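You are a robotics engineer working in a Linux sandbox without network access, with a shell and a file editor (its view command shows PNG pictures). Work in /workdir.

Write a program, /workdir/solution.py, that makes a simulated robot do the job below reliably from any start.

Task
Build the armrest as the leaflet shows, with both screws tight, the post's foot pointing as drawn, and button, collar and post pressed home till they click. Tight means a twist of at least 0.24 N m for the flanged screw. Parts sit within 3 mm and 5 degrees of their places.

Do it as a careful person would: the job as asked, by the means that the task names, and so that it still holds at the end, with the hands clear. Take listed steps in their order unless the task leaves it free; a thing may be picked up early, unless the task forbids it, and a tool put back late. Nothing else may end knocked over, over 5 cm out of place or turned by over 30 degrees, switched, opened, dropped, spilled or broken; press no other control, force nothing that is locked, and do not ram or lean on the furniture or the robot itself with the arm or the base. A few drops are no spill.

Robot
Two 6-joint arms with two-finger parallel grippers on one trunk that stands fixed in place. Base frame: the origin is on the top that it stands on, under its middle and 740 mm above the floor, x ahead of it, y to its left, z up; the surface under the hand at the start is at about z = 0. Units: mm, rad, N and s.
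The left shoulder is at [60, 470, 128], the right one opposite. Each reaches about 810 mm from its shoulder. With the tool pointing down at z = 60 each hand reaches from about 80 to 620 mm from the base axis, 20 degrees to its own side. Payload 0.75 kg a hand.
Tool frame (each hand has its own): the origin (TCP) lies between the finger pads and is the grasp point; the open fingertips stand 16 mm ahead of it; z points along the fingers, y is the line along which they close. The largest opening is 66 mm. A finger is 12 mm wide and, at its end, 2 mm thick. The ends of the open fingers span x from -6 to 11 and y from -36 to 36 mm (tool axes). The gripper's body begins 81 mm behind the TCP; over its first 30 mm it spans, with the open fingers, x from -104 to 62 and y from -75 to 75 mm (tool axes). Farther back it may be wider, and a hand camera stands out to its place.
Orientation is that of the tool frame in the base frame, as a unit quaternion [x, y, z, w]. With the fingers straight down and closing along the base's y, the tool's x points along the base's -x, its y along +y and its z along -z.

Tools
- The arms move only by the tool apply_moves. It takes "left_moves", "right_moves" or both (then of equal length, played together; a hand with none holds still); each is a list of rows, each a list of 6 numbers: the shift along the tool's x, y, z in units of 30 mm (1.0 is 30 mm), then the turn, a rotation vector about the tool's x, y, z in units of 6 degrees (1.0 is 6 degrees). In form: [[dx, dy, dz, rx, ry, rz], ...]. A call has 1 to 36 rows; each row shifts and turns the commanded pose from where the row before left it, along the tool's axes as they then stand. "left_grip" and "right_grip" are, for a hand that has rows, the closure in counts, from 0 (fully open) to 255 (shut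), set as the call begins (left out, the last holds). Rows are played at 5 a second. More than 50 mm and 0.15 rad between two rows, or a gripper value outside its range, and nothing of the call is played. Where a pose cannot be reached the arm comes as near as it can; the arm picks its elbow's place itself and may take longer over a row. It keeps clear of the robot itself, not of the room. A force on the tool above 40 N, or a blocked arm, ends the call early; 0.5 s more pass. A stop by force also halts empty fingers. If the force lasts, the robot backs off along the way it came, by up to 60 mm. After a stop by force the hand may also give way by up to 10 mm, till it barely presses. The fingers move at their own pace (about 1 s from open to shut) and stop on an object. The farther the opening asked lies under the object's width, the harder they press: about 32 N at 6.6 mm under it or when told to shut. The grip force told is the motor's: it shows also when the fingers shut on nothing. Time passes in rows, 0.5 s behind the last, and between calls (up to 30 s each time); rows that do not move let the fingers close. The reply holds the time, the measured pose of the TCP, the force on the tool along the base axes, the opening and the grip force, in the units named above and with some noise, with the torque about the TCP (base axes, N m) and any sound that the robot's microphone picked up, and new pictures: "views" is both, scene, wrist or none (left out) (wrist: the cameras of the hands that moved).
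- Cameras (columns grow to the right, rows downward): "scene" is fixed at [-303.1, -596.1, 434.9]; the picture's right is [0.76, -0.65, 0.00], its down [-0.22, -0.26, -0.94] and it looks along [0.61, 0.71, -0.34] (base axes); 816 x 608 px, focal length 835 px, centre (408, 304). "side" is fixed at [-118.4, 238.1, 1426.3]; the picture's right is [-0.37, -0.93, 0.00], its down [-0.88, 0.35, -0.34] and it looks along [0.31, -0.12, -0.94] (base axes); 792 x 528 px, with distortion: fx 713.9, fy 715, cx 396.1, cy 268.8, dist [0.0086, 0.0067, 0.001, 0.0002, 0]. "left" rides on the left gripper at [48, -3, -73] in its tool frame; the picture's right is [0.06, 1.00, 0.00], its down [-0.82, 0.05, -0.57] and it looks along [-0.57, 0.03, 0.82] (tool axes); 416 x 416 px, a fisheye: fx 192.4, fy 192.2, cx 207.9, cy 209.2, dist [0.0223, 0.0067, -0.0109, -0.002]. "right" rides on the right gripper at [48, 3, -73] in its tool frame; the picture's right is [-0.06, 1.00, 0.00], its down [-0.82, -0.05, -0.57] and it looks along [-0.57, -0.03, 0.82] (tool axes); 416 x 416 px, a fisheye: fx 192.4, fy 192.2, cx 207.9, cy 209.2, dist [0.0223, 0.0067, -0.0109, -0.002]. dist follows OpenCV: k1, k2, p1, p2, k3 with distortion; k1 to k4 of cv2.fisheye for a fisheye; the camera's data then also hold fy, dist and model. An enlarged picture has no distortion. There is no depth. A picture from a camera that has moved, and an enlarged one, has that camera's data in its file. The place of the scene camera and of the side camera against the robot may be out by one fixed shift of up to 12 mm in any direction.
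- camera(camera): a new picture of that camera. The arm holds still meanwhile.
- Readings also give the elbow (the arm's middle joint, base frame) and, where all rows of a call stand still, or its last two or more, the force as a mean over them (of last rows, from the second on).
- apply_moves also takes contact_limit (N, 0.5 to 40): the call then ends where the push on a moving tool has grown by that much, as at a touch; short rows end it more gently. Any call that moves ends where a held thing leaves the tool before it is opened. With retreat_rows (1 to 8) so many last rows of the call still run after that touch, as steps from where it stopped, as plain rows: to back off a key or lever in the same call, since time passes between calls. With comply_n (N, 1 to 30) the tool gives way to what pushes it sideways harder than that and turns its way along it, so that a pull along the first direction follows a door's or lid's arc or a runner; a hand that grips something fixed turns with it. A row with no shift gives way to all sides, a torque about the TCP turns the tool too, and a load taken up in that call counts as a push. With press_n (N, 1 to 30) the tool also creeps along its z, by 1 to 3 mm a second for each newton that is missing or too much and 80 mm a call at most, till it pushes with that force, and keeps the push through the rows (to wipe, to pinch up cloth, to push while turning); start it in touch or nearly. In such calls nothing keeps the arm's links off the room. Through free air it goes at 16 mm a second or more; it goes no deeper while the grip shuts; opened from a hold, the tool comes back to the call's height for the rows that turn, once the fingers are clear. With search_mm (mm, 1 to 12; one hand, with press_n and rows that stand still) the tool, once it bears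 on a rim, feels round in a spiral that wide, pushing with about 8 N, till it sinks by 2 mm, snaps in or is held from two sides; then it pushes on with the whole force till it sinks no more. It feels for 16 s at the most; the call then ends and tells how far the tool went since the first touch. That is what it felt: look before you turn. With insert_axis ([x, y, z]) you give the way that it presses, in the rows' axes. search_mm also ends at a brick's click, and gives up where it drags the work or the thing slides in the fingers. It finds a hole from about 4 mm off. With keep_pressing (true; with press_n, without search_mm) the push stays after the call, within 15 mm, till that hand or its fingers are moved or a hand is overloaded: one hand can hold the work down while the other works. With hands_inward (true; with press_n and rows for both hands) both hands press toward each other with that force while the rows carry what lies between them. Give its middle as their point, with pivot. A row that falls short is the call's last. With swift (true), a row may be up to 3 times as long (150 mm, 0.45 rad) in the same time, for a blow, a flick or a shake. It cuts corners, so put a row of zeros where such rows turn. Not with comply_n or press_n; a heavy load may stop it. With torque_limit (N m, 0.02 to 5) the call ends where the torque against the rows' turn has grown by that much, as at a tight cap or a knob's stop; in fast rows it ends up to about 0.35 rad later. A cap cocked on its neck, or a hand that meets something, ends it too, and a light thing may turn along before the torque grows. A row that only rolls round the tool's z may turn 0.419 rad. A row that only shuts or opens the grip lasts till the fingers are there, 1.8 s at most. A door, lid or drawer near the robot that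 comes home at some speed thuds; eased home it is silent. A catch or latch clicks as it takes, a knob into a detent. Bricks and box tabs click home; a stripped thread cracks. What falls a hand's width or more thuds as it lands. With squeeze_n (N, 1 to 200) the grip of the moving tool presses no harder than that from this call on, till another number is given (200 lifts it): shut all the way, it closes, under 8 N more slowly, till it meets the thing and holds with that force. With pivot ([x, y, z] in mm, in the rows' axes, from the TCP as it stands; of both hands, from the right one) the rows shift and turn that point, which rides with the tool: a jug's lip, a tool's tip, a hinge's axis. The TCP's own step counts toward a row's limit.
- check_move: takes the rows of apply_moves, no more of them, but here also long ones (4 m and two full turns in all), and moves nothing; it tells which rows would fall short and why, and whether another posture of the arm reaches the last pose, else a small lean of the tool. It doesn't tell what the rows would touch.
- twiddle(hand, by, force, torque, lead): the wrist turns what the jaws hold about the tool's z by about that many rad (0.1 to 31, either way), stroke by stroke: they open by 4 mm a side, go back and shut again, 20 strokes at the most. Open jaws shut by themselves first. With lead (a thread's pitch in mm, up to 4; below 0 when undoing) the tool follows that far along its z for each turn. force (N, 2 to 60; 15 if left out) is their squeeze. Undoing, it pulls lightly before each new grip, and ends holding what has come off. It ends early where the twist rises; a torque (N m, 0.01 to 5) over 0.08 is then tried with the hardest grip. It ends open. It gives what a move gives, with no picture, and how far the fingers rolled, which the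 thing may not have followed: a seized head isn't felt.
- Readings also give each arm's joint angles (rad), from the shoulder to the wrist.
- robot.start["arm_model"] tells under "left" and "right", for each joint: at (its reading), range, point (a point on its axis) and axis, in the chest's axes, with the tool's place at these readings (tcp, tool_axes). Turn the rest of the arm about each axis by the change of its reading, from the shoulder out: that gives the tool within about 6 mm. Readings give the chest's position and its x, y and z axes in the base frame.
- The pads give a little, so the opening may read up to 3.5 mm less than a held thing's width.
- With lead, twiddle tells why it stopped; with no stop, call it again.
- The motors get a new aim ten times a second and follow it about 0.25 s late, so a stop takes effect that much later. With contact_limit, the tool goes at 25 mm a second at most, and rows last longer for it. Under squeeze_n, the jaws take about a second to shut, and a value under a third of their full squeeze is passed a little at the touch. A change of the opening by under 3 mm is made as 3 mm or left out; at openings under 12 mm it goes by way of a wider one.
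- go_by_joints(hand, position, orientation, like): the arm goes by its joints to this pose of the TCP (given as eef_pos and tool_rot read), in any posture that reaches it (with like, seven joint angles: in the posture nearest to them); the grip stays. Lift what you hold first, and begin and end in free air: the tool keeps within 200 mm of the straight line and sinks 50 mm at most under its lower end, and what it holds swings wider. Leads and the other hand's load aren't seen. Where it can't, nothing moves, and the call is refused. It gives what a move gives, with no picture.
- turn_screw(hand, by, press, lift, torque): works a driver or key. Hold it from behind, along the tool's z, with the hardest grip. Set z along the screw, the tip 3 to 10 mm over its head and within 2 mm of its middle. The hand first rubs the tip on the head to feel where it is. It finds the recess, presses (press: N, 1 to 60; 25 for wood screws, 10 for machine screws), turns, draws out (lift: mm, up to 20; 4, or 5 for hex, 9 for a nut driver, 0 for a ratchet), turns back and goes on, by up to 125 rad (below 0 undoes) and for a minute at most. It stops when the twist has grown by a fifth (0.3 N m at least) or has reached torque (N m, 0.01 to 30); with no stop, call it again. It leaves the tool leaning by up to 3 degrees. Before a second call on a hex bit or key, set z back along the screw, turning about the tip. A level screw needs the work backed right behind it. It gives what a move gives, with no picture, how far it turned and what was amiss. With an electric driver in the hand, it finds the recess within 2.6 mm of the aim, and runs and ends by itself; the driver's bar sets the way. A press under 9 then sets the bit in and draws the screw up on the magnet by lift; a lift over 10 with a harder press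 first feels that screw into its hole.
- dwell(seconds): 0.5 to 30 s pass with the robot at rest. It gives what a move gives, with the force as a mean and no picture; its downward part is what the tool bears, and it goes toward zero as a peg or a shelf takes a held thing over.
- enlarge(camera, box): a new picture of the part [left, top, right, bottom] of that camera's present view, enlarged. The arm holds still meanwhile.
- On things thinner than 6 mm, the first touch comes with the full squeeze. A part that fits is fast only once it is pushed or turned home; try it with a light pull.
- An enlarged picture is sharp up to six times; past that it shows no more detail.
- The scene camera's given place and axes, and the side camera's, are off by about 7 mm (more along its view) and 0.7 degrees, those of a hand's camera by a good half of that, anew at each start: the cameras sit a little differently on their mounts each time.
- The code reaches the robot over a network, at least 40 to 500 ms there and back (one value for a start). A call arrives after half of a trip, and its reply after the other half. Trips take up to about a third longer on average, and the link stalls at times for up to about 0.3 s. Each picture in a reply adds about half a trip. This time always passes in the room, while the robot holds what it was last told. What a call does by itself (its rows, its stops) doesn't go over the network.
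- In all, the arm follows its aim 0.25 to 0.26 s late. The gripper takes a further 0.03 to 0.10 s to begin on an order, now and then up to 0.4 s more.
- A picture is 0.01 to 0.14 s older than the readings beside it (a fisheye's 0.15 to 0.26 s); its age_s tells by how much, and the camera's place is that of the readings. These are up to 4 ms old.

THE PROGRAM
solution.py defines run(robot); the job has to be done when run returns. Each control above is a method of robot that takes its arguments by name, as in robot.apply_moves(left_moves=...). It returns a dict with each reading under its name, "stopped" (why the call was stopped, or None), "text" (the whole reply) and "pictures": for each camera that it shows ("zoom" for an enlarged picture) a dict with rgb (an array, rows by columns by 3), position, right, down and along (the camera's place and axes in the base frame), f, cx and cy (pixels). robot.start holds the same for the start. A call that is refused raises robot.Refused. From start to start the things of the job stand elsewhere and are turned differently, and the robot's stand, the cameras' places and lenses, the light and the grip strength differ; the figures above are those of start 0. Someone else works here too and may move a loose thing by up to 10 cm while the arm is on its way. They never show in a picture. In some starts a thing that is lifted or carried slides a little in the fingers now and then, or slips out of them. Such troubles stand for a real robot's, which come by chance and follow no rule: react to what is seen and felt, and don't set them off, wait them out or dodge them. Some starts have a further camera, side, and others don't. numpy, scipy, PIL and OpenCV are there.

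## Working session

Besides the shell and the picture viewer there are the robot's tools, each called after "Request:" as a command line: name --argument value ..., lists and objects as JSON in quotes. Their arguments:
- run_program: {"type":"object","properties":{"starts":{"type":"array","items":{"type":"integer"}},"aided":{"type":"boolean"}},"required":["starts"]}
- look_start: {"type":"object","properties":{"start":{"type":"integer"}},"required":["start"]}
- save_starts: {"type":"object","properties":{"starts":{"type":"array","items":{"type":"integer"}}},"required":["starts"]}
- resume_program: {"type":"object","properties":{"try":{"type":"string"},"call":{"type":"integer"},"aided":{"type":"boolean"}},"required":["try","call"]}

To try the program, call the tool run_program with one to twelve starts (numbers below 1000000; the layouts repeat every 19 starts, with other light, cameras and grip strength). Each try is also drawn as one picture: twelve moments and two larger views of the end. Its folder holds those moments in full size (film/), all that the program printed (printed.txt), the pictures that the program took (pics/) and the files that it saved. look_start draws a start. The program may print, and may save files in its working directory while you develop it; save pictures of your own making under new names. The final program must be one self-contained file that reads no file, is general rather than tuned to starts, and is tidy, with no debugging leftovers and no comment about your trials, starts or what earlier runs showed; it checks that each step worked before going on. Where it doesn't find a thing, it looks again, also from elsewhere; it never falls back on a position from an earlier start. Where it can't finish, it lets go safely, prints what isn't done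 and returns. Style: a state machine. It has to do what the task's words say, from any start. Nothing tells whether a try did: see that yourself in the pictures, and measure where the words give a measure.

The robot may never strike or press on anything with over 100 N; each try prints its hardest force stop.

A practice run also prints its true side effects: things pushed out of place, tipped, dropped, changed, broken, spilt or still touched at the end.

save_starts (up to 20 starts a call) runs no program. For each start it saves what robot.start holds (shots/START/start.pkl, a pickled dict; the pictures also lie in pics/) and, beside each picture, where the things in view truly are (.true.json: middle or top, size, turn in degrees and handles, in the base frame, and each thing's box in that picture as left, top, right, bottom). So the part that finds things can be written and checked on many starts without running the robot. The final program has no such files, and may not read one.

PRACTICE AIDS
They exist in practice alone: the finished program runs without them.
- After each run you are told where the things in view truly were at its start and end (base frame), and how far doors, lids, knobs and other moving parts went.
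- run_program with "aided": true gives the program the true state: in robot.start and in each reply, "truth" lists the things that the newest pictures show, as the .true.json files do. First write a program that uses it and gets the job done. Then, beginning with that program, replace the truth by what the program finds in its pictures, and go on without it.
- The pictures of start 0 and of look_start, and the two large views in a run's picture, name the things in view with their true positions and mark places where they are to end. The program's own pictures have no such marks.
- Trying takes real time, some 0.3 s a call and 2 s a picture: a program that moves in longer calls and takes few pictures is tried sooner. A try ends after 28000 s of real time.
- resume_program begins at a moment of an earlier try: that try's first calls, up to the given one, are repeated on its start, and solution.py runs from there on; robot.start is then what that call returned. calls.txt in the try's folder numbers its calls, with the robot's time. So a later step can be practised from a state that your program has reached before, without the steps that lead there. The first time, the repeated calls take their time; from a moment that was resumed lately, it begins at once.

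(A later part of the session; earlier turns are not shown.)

View /workdir/tmp/m.png

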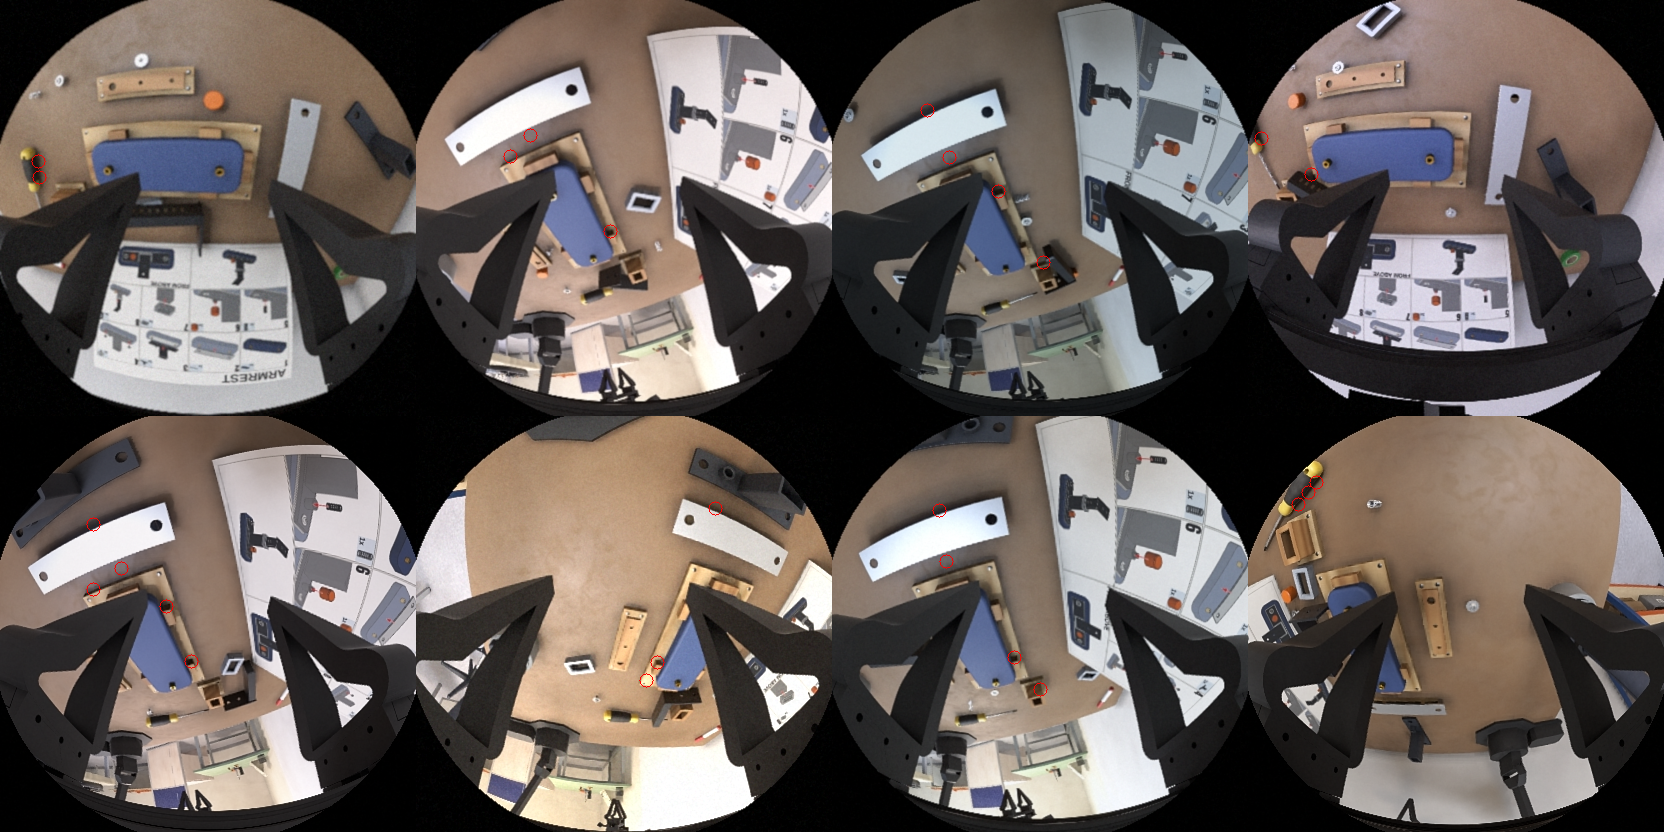

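```bash
cd /workdir; ls; wc -l dev/*.py; cat solution.py
```

```text
dev
pics
runs
shots
solution.py
start0
tmp
tools_montage.py
    72 dev/aid.py
    40 dev/ba2.py
    45 dev/basic.py
    10 dev/fake.py
    68 dev/m_cell.py
   182 dev/m_find.py
   101 dev/m_geom.py
   368 dev/m_hand.py
    77 dev/m_kin.py
    85 dev/m_parts.py
   191 dev/m_plan.py
   211 dev/m_shapes.py
   118 dev/m_skill.py
   341 dev/m_vision.py
    85 dev/m_work.py
    31 dev/mover.py
    73 dev/param.py
    29 dev/sv.py
    23 dev/trace.py
    36 dev/util.py
  2186 total
import sys; sys.path.insert(0,'/workdir/dev')
from aid import *
def run(robot):
    b=Rec(robot); c=DevHandler(b); L,R=c.hands; data=[]
    fits={n:find_jig(View(p),c.jig_shape) for n,p in robot.start['pictures'].items()}
    good={n:f for n,f in fits.items() if f.share>0.5}
    p=np.mean([f.p for f in good.values()],0)*(1,1,0)
    yaw=np.average([heading(f.T[:3,0]) for f in good.values()],weights=[1 if n in('left','right') else 20 for n in good])
    c.jig=pose(p,about(EZ,yaw)); print(p,yaw)
    truth=robot.start['truth']; pad=vec(*[t for t in truth if t['name']=='arm pad'][0]['centre'])*(1,1,0)
    M=c.jig@pose(-pad); c.things=[Thing(POLE,np.eye(4))]
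    for t in things_from_truth([t for t in truth if t['name']=='leaflet'])[1:]: t.T=M@t.T; c.things.append(t)
    rng=np.random.default_rng(0); known={}
    def scan(h,tag):
        f=c.look(h,(apply(c.jig,(-20,0,10)),170)); print(tag[0]+h.side[0],"%.2f"%f.share,end=" ")
        wide=h.views[0]; now=b.log[-1][2].get('truth',[])+b.log[-2][2].get('truth',[]); shots=[]
        for t in {(t['name'],tuple(t['centre'])):t for t in now}.values():
            if t['name'] in('flanged screw','button spring','height button','guide collar'):
                p=apply(M,t['centre'])+rng.normal(0,2,3)
                if wide.shows(wide.project(p),6) and np.linalg.norm(p-wide.T[:3,3])<(430 if t['name'][0] in 'fb' else 370):
                    shots.append((t,h.picture(p,42)))
        for v in h.views: v._edge_maps={}
        data.append(dict(tag=tag,side=h.side,q=h.q.copy(),views=h.views[:2],shots=shots,truth=now))
    try:
        for h in (L,R):
            h.pause(); f=h.calibrate_mount(); print('mount',round(f.share,2),gap(f.T,np.eye(4))*DEG); scan(h,'start')
        for h,sg in ((R,-1),(L,1)):
            for tag,(x,y),turn in (('near',(-170,130),-15),('far',(130,140),-70)):
                q=Planner(c,h).vantage(apply(c.jig,(x,sg*y,0)),290,sg*turn)
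                if q is None: print('no vantage',tag); continue
                c.travel(h,q); scan(h,tag)
    finally:
        for d in data:
            for v in d['views']+[s[1] for s in d['shots']]: v.smooth=None
        c.checkpoint('surveyed'); print("ok"); pickle.dump(dict(data=data,jig=c.jig,M=M,truth=truth),open('survey.pkl','wb'))
```

```bash
cd /workdir; cat dev/m_geom.py dev/m_vision.py
```

```text
import functools
import math
import time

import cv2
import numpy as np
from scipy import ndimage, optimize
from scipy.spatial.transform import Rotation

# ---------------------------------------------------------------------------
# Poses: 4 x 4 matrices, millimetres
# ---------------------------------------------------------------------------
EX, EY, EZ = np.eye(3)
DOWN = np.diag([-1.0, 1.0, -1.0])


def vec(*values):
    return np.array(values, float)


def unit(v):
    v = np.asarray(v, float)
    return v / (np.linalg.norm(v, axis=-1, keepdims=True) + 1e-12)


def rot(rotvec):
    return cv2.Rodrigues(np.asarray(rotvec, float))[0]


def rotvec(R):
    return Rotation.from_matrix(R).as_rotvec()


def about(axis, degrees):
    return rot(unit(axis) * math.radians(degrees))


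def pose(p=(0, 0, 0), R=None):
    T = np.eye(4)
    T[:3, 3] = p
    if R is not None:
        T[:3, :3] = R
    return T


def inv(T):
    return pose(-T[:3, :3].T @ T[:3, 3], T[:3, :3].T)


def apply(T, points):
    return np.asarray(points, float) @ T[:3, :3].T + T[:3, 3]


def shifted(T, shift):
    return pose(T[:3, 3] + shift, T[:3, :3])


def nudged(T, twist):
    """T shifted by twist[:3] and turned about its own origin by twist[3:], in the outer axes."""
    return pose(T[:3, 3] + twist[:3], rot(twist[3:]) @ T[:3, :3])


def gap(A, B):
    """The twist that nudges B onto A."""
    return np.r_[A[:3, 3] - B[:3, 3], rotvec(A[:3, :3] @ B[:3, :3].T)]


def apart(A, B):
    """Distance (mm) and angle (degrees) between two poses."""
    d = gap(A, B)
    return np.linalg.norm(d[:3]), math.degrees(np.linalg.norm(d[3:]))


def angle(a, b):
    return math.degrees(math.acos(np.clip(unit(a) @ unit(b), -1, 1)))


def turn_onto(a, b):
    """The smallest rotation that takes direction a to direction b."""
    axis = np.cross(a, b)
    if np.linalg.norm(axis) < 1e-9:
        axis = np.cross(a, EX if abs(unit(a)[0]) < 0.9 else EY)
    return about(axis, angle(a, b))


def frame(z, y):
    """Axes with this z and with y as near to the given one as can be."""
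    z = unit(z)
    x = unit(np.cross(y, z))
    return np.c_[x, np.cross(z, x), z]


def heading(v):
    return math.degrees(math.atan2(v[1], v[0]))


def cross(a, b):
    """np.cross for rows of vectors, without its overhead."""
    return np.stack([a[..., 1] * b[..., 2] - a[..., 2] * b[..., 1],
                     a[..., 2] * b[..., 0] - a[..., 0] * b[..., 2],
                     a[..., 0] * b[..., 1] - a[..., 1] * b[..., 0]], -1)
from m_geom import *


# ---------------------------------------------------------------------------
# Pictures, shapes and fitting a shape's edges to pictures
# ---------------------------------------------------------------------------
class View:
    """A picture and its camera. `told` is the camera's pose as given, `T` the best estimate."""

    def __init__(self, picture):
        self.rgb = np.ascontiguousarray(picture["rgb"])
        self.height, self.width = self.rgb.shape[:2]
        axes = np.c_[picture["right"], picture["down"], picture["along"]]
        self.told = pose(picture["position"], Rotation.from_matrix(axes).as_matrix())
        self.T = self.told.copy()
        self.f = float(picture["f"])
        self.focal = vec(self.f, picture.get("fy", self.f))
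        self.centre = vec(picture["cx"], picture["cy"]) - 0.5
        self.model = picture.get("model")
        self.dist = picture.get("dist")
        self.smooth = cv2.GaussianBlur(self.rgb.astype(np.float32), (0, 0), 0.7)
        self.valid = np.ones((self.height, self.width), np.uint8)
        self._edge_maps = {}
        if self.model == "fisheye":
            rows, cols = np.mgrid[:self.height, :self.width]
            radius = np.hypot(cols - self.centre[0], rows - self.centre[1])
            self.valid[radius > 0.505 * self.width] = 0

    def bend(self, theta):
        k, t2 = self.dist, theta * theta
        return theta * (1 + t2 * (k[0] + t2 * (k[1] + t2 * (k[2] + t2 * k[3]))))

    def project(self, points):
        """Pixels of points; those behind the camera land far outside."""
        X = (np.asarray(points, float) - self.T[:3, 3]) @ self.T[:3, :3]
        if self.model == "fisheye":
            r = np.hypot(X[..., 0], X[..., 1]) + 1e-9
            theta = np.arctan2(r, X[..., 2])
            xy = X[..., :2] * (np.where(theta < 1.35, self.bend(theta), 10 * theta) / r)[..., None]
        else:
            xy = X[..., :2] / np.maximum(X[..., 2:], 1e-3)
            if self.model == "radial":
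                k1, k2, p1, p2, k3 = self.dist
                x, y = xy[..., 0], xy[..., 1]
                r2 = np.minimum(x * x + y * y, 2.0)
                scale = 1 + r2 * (k1 + r2 * (k2 + r2 * k3))
                xy = np.stack([x * scale + 2 * p1 * x * y + p2 * (r2 + 2 * x * x),
                               y * scale + p1 * (r2 + 2 * y * y) + 2 * p2 * x * y], -1)
        return xy * self.focal + self.centre

    def rays(self, pixels):
        """Unit directions of pixels."""
        xy = (np.asarray(pixels, float) - self.centre) / self.focal
        if self.model == "fisheye":
            r = np.linalg.norm(xy, axis=-1, keepdims=True) + 1e-9
            theta = np.minimum(r, 1.35)
            for _ in range(5):
                theta = np.minimum(theta + r - self.bend(theta), 1.35)
            X = np.concatenate([xy / r * np.sin(theta), np.cos(theta)], -1)
        else:
            X = unit(np.concatenate([xy, np.ones_like(xy[..., :1])], -1))
        return X @ self.T[:3, :3].T

    def on_plane(self, pixels, height):
        d = self.rays(pixels)
        return self.T[:3, 3] + d * ((height - self.T[2, 3]) / np.minimum(d[..., 2:], -1e-3))

    def edge_maps(self, blur):
        """How much the picture looks like an edge, for each of eight directions of the normal."""
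        if blur not in self._edge_maps:
            gx, gy = (cv2.Sobel(self.smooth, cv2.CV_32F, *d) / 8 for d in ((1, 0), (0, 1)))
            xx, xy, yy = (gx * gx).sum(2), (gx * gy).sum(2), (gy * gy).sum(2)
            floor = (3.0 + 0.02 * self.smooth.mean(2)) ** 2
            maps = []
            for a in np.arange(8) * math.pi / 8:
                c, s = math.cos(a), math.sin(a)
                across = c * c * xx + 2 * c * s * xy + s * s * yy
                m = (np.maximum(2 * across - xx - yy, 0) / (xx + yy + floor)) ** 2 * self.valid
                m = cv2.GaussianBlur(m.astype(np.float32), (0, 0), blur)
                maps.append(m - cv2.blur(m, (int(8 * blur) | 1,) * 2) * 0.6)
            self._edge_maps[blur] = np.array(maps)
        return self._edge_maps[blur]

    def shows(self, pixels, margin=2):
        u, v = pixels[..., 0], pixels[..., 1]
        inside = (u >= margin) & (v >= margin) & (u <= self.width - 1 - margin) & (v <= self.height - 1 - margin)
        return inside & (self.valid[np.clip(v, 0, self.height - 1).astype(int), np.clip(u, 0, self.width - 1).astype(int)] > 0)


def sample(image, pixels):
    """Bilinear values of an image at a 2-d array of pixels."""
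    return cv2.remap(image, np.clip(pixels, -1e4, 1e4).astype(np.float32), None, cv2.INTER_LINEAR,
                     borderMode=cv2.BORDER_REPLICATE)


class Shape:
    """A rigid thing: points along its edges, and the boxes and cylinders that it fills."""

    def __init__(self, step=2.0):
        self.step = step
        self.rows = np.zeros((0, 13))      # point, tangent, the two faces' normals, weight
        self.limbs = []                    # upright round walls: x, y, z0, z1, both radii, weight
        self.boxes = []                    # middle, half sizes
        self.drums = []                    # x, y, radius, z0, z1

    def add(self, points, tangents, n1, n2, weight):
        parts = [np.broadcast_to(np.asarray(a, float), points.shape) for a in (points, tangents, n1, n2)]
        self.rows = np.r_[self.rows, np.c_[np.hstack(parts), np.full(len(points), weight)]]

    def line(self, a, b, n1, n2, trim=0.0, weight=1.0):
        a, b = vec(*a), vec(*b)
        length, t = np.linalg.norm(b - a), unit(b - a)
        count = max(1, round((length - 2 * trim) / self.step))
        along = trim + (np.arange(count) + 0.5) / count * (length - 2 * trim)
        self.add(a + along[:, None] * t, t, n1, n2, weight)

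    def ring(self, x, y, z, radius, up=1, out=1, weight=1.0, lean=0.0):
        """A level circle between a flat face (up or down) and a wall that faces out or in."""
        count = max(20, round(2 * math.pi * radius / self.step))
        a = (np.arange(count) + 0.5) * 2 * math.pi / count
        radial = np.c_[np.cos(a), np.sin(a), 0 * a]
        self.add(vec(x, y, z) + radius * radial, cross(EZ, radial), unit(up * EZ + lean * out * radial), out * radial, weight)

    def rectangle(self, x, y, z, a, b, up=1, out=1, trim=0.0, weight=1.0):
        """A level rectangle of half sizes a and b between a flat face and walls."""
        for s in (1, -1):
            self.line((x - a, y + s * b, z), (x + a, y + s * b, z), up * EZ, out * s * EY, trim, weight)
            self.line((x + s * a, y - b, z), (x + s * a, y + b, z), up * EZ, out * s * EX, trim, weight)

    def solid(self, x, y, z0, z1, a, b):
        self.boxes.append((vec(x, y, (z0 + z1) / 2), vec(a, b, (z1 - z0) / 2)))

    def block(self, x, y, z0, z1, a, b, trim=0.0, weight=1.0, foot=True, inset=0.0):
        self.solid(x, y, z0, z1, a, b)
        self.rectangle(x, y, z1, a, b, 1, 1, trim, weight)
        if foot:
            self.rectangle(x, y, z0, a, b, -1, 1, trim, weight)
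        for s in (1, -1):
            for t in (1, -1):
                cx, cy = x + s * (a - inset), y + t * (b - inset)
                self.line((cx, cy, z0), (cx, cy, z1), s * EX, t * EY, 0.5, weight)

    def drum(self, x, y, z0, z1, radius, weight=1.0):
        self.drums.append(vec(x, y, radius, z0, z1))
        if weight:
            self.limbs.append((x, y, z0, z1, radius, radius, weight))

    def lathe(self, profile, weight=1.0):
        """A body turned about z, given by heights and radii."""
        for (z0, r0), (z1, r1) in zip(profile, profile[1:]):
            self.drums.append(vec(0, 0, min(r0, r1), z0, z1))
            self.limbs.append((0, 0, z0, z1, r0, r1, weight))

    def ball(self):
        """The middle and radius of a ball round all that the shape fills."""
        solids = self.boxes + [(vec(x, y, (z0 + z1) / 2), vec(r, r, (z1 - z0) / 2)) for x, y, r, z0, z1 in self.drums]
        low, high = np.min([m - h for m, h in solids], 0), np.max([m + h for m, h in solids], 0)
        return (low + high) / 2, np.linalg.norm(high - low) / 2

    def edges(self, eye):
        """Points, tangents, outward directions and weights of the edges that face the eye."""
        P, n1, n2 = self.rows[:, :3], self.rows[:, 6:9], self.rows[:, 9:12]
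        sight = unit(eye - P)
        keep = np.maximum((sight * n1).sum(1), (sight * n2).sum(1)) > 0.06
        out = [np.c_[self.rows[keep, :6], (n1 + n2)[keep], self.rows[keep, 12]]]
        for x, y, z0, z1, r0, r1, weight in self.limbs:
            slope = (r1 - r0) / (z1 - z0)
            cosine = (r0 + slope * (eye[2] - z0)) / (math.hypot(eye[0] - x, eye[1] - y) + 1e-9)
            if abs(cosine) < 0.75:
                count = max(2, round(math.hypot(z1 - z0, r1 - r0) / self.step))
                along = (np.arange(count)[:, None] + 0.5) / count * (z1 - z0)
                for side in (1, -1):
                    a = math.atan2(eye[1] - y, eye[0] - x) + side * math.acos(cosine)
                    c, s = math.cos(a), math.sin(a)
                    rows = np.tile(vec(x + r0 * c, y + r0 * s, z0, slope * c, slope * s, 1, c, s, -slope, weight), (count, 1))
                    rows[:, :3] += along * rows[:, 3:6]
                    out.append(rows)
        out = np.vstack(out)
        return out[:, :3], out[:, 3:6], out[:, 6:9], out[:, 9]

    def entry(self, eye, d, grow=-0.4):
        """After how many of the steps d each ray from the eye meets the shape (all in its own frame)."""
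        d = np.where(np.abs(d) < 1e-9, 1e-9, d)
        spans = []
        for middle, half in self.boxes:
            half = np.maximum(half + grow, 0.05)
            t0, t1 = (middle - half - eye) / d, (middle + half - eye) / d
            spans.append((np.minimum(t0, t1).max(1), np.maximum(t0, t1).min(1)))
        for x, y, radius, z0, z1 in self.drums:
            o = eye[:2] - (x, y)
            a, b = (d[:, :2] ** 2).sum(1), d[:, :2] @ o
            s = np.sqrt(np.maximum(b * b - a * (o @ o - (radius + grow) ** 2), 0))
            t0, t1 = (z0 - grow - eye[2]) / d[:, 2], (z1 + grow - eye[2]) / d[:, 2]
            spans.append((np.maximum((-b - s) / a, np.minimum(t0, t1)), np.minimum((-b + s) / a, np.maximum(t0, t1))))
        return np.min([np.where((near < far) & (far > 0), near, np.inf) for near, far in spans], 0)

    def hides(self, eye, points, grow=-0.4):
        return self.entry(eye, points - eye, grow) < 1


def seen_edges(view, shape, T, others=(), margin=2):
    """The shape's edge points that the view shows, as points, tangents, outward directions, weights."""
    eye = view.T[:3, 3]
    own_eye = apply(inv(T), eye)
    P, tangent, outward, weight = shape.edges(own_eye)
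    keep = view.shows(view.project(apply(T, P)), margin)
    keep[keep] = ~shape.hides(own_eye, P[keep] + 0.5 * outward[keep])
    for other, place, grow in others:
        back = inv(place)
        keep[keep] = ~other.hides(apply(back, eye), apply(back @ T, P[keep]), grow)
    return P[keep], tangent[keep], outward[keep], weight[keep]


def edge_normals(view, P, tangent, outward):
    """Pixels of edge points and the unit normals of the edges there."""
    u = view.project(P)
    t = unit(view.project(P + 0.1 * tangent) - u)
    n = np.c_[t[:, 1], -t[:, 0]]
    flip = ((view.project(P + 0.1 * outward) - u) * n).sum(1) < 0
    n[flip] *= -1
    return u, n


def edge_steps(view, u, n, reach, count=4):
    """The strongest colour steps along the normals, as offsets (px) and strengths."""
    offsets = np.arange(-math.ceil(reach) - 2, math.ceil(reach) + 3, 1.0)
    line = u[:, None] + offsets[None, :, None] * n[:, None]
    t = np.c_[-n[:, 1], n[:, 0]][:, None]
    profile = sum(sample(view.smooth, line + s * t) for s in (-1.2, 0, 1.2)) / 3
    step = np.linalg.norm(profile[:, 2:] - profile[:, :-2], axis=2) / (2 + 0.012 * profile[:, 1:-1].mean(2))
    a, b, c = step[:, :-2], step[:, 1:-1], step[:, 2:]
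    peak = (b >= a) & (b > c) & (b > 1.6) & view.shows(line[:, 2:-2], 1)
    where = offsets[2:-2] + 0.5 * (a - c) / np.minimum(a - 2 * b + c, -1e-6)
    strength = np.where(peak, b, 0)
    order = np.argsort(-strength, 1)[:, :count]
    strength = np.take_along_axis(strength, order, 1)
    return np.where(strength > 0, np.take_along_axis(where, order, 1), 1e3), strength


class Fit:
    """A fitted pose with its covariance, the share of edges that were found, and their number."""

    def __init__(self, T, cov=None, share=0.0, count=0, rms=9.0):
        self.T, self.share, self.count, self.rms = T, share, count, rms
        self.cov = np.eye(6) * 1e4 if cov is None else cov
        self.score = 0.0

    @property
    def p(self):
        return self.T[:3, 3]


def spread(shift, turn, axes=None):
    """Information matrix for standard deviations in mm and degrees along the given axes."""
    axes = np.eye(3) if axes is None else axes
    info = np.zeros((6, 6))
    info[:3, :3] = axes @ np.diag(1 / (np.ones(3) * shift) ** 2) @ axes.T
    info[3:, 3:] = axes @ np.diag(1 / np.radians(np.ones(3) * turn) ** 2) @ axes.T
    return info


def pixel_jacobian(view, P, origin):
    """Change of the pixels of points per twist about the origin: N x 2 x 6."""
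    u = view.project(P)
    J = np.stack([(view.project(P + 0.01 * e) - u) / 0.01 for e in np.eye(3)], -1)
    return np.concatenate([J, cross((P - origin)[:, None], J)], -1)


def fit_shape(views, shape, start, prior, others=(), reach=(8, 4, 2.5), centre=None, swell=0.2):
    """Moves a shape from its start pose till its edges lie on the pictures' edges.

    `prior` is the information matrix of the pose about `centre` (by default the start). All edges
    together may lie about `swell` mm farther out or in, so that a size alone tells little of a distance."""
    centre = start if centre is None else centre
    T, result, grown = start.copy(), Fit(start), 0.0
    for radius in reach:
        data = []
        for view in views:
            P, tangent, outward, weight = seen_edges(view, shape, T, others)
            if len(P):
                u, n = edge_normals(view, apply(T, P), tangent @ T[:3, :3].T, outward @ T[:3, :3].T)
                data.append((view, P, u, n, weight) + edge_steps(view, u, n, radius))
        if not data:
            return Fit(start)
        for scale in np.geomspace(radius, max(0.35 * radius, 1.1), 4):
            H, g = np.pad(prior, (0, 1)), np.r_[prior @ gap(centre, T), -grown / swell ** 2]
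            H[6, 6] = swell ** -2
            residuals, weights = [], []
            for view, P, u, n, weight, offset, strength in data:
                W = apply(T, P)
                J = np.einsum("ni,nij->nj", n, pixel_jacobian(view, W, T[:3, 3]))
                J = np.c_[J, np.linalg.norm(J[:, :3], axis=1)]
                r = offset - (((view.project(W) - u) * n).sum(1) + grown * J[:, 6])[:, None]
                trust = strength / (strength + 8)
                best = np.argmax(trust * np.exp(-0.5 * (r / scale) ** 2) - 1e-9 * np.abs(r), 1)[:, None]
                r, trust = np.take_along_axis(r, best, 1)[:, 0], np.take_along_axis(trust, best, 1)[:, 0]
                w = weight * trust * np.clip(1 - (r / (1.5 * scale)) ** 2, 0, 1) ** 2
                w = w * min(1.0, 120 / len(P)) / (0.45 * scale) ** 2
                H += (J.T * w) @ J
                g += (J.T * w) @ np.where(w > 0, r, 0)
                residuals.append(r)
                weights.append(weight)
            step = np.linalg.solve(H, g)
            T, grown = nudged(T, step[:6]), np.clip(grown + step[6], -2 * swell, 2 * swell)
        r, w = np.concatenate(residuals), np.concatenate(weights)
        good = np.abs(r) < 1.2
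        result = Fit(T, np.linalg.inv(H)[:6, :6], (w * good).sum() / w.sum(), int(good.sum()),
                     float(np.sqrt(np.mean(r[good] ** 2))) if good.any() else 9.0)
    return result


def shift_scores(view, u, n, weight, reach, blur=1.5):
    """Mean edge likeness of edge points for every shift of the picture within the reach."""
    maps = np.pad(view.edge_maps(blur), ((0, 0), (reach, reach + 1), (reach, reach + 1)))
    bins = np.round(np.arctan2(n[:, 1], n[:, 0]) / (math.pi / 8)).astype(int) % 8
    size = 2 * reach + 1
    score = np.zeros((size, size), np.float32)
    for (col, row), k, w in zip(np.round(u).astype(int), bins, weight):
        score += w * maps[k, row:row + size, col:col + size]
    return score / max(weight.sum(), 1e-9)


def search_shape(view, shape, T, reach, others=(), turns=(0,), axis=None, blur=1.5, limit=500):
    """Coarse search: swings the shape round the camera and turns it about an axis through it."""
    eye, best = view.T[:3, 3], (-1.0, T)
    P, tangent, outward, weight = seen_edges(view, shape, T, others)
    if len(P) < 8:
        return best
    every = len(P) // limit + 1
    P, tangent, outward, weight = P[::every], tangent[::every], outward[::every], weight[::every]
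    middle = apply(T, P).mean(0)
    for degrees in turns:
        turned = pose(middle, about(middle - eye if axis is None else axis, degrees)) @ pose(-middle) @ T
        u, n = edge_normals(view, apply(turned, P), tangent @ turned[:3, :3].T, outward @ turned[:3, :3].T)
        keep = view.shows(u, 0)
        score = shift_scores(view, u[keep], n[keep], weight[keep], reach, blur) * keep.mean()
        row, col = np.unravel_index(np.argmax(score), score.shape)
        if score[row, col] > best[0]:
            moved = view.rays(view.project(middle) + (col - reach, row - reach))
            best = (float(score[row, col]), pose(eye, turn_onto(middle - eye, moved)) @ pose(-eye) @ turned)
    return best
```

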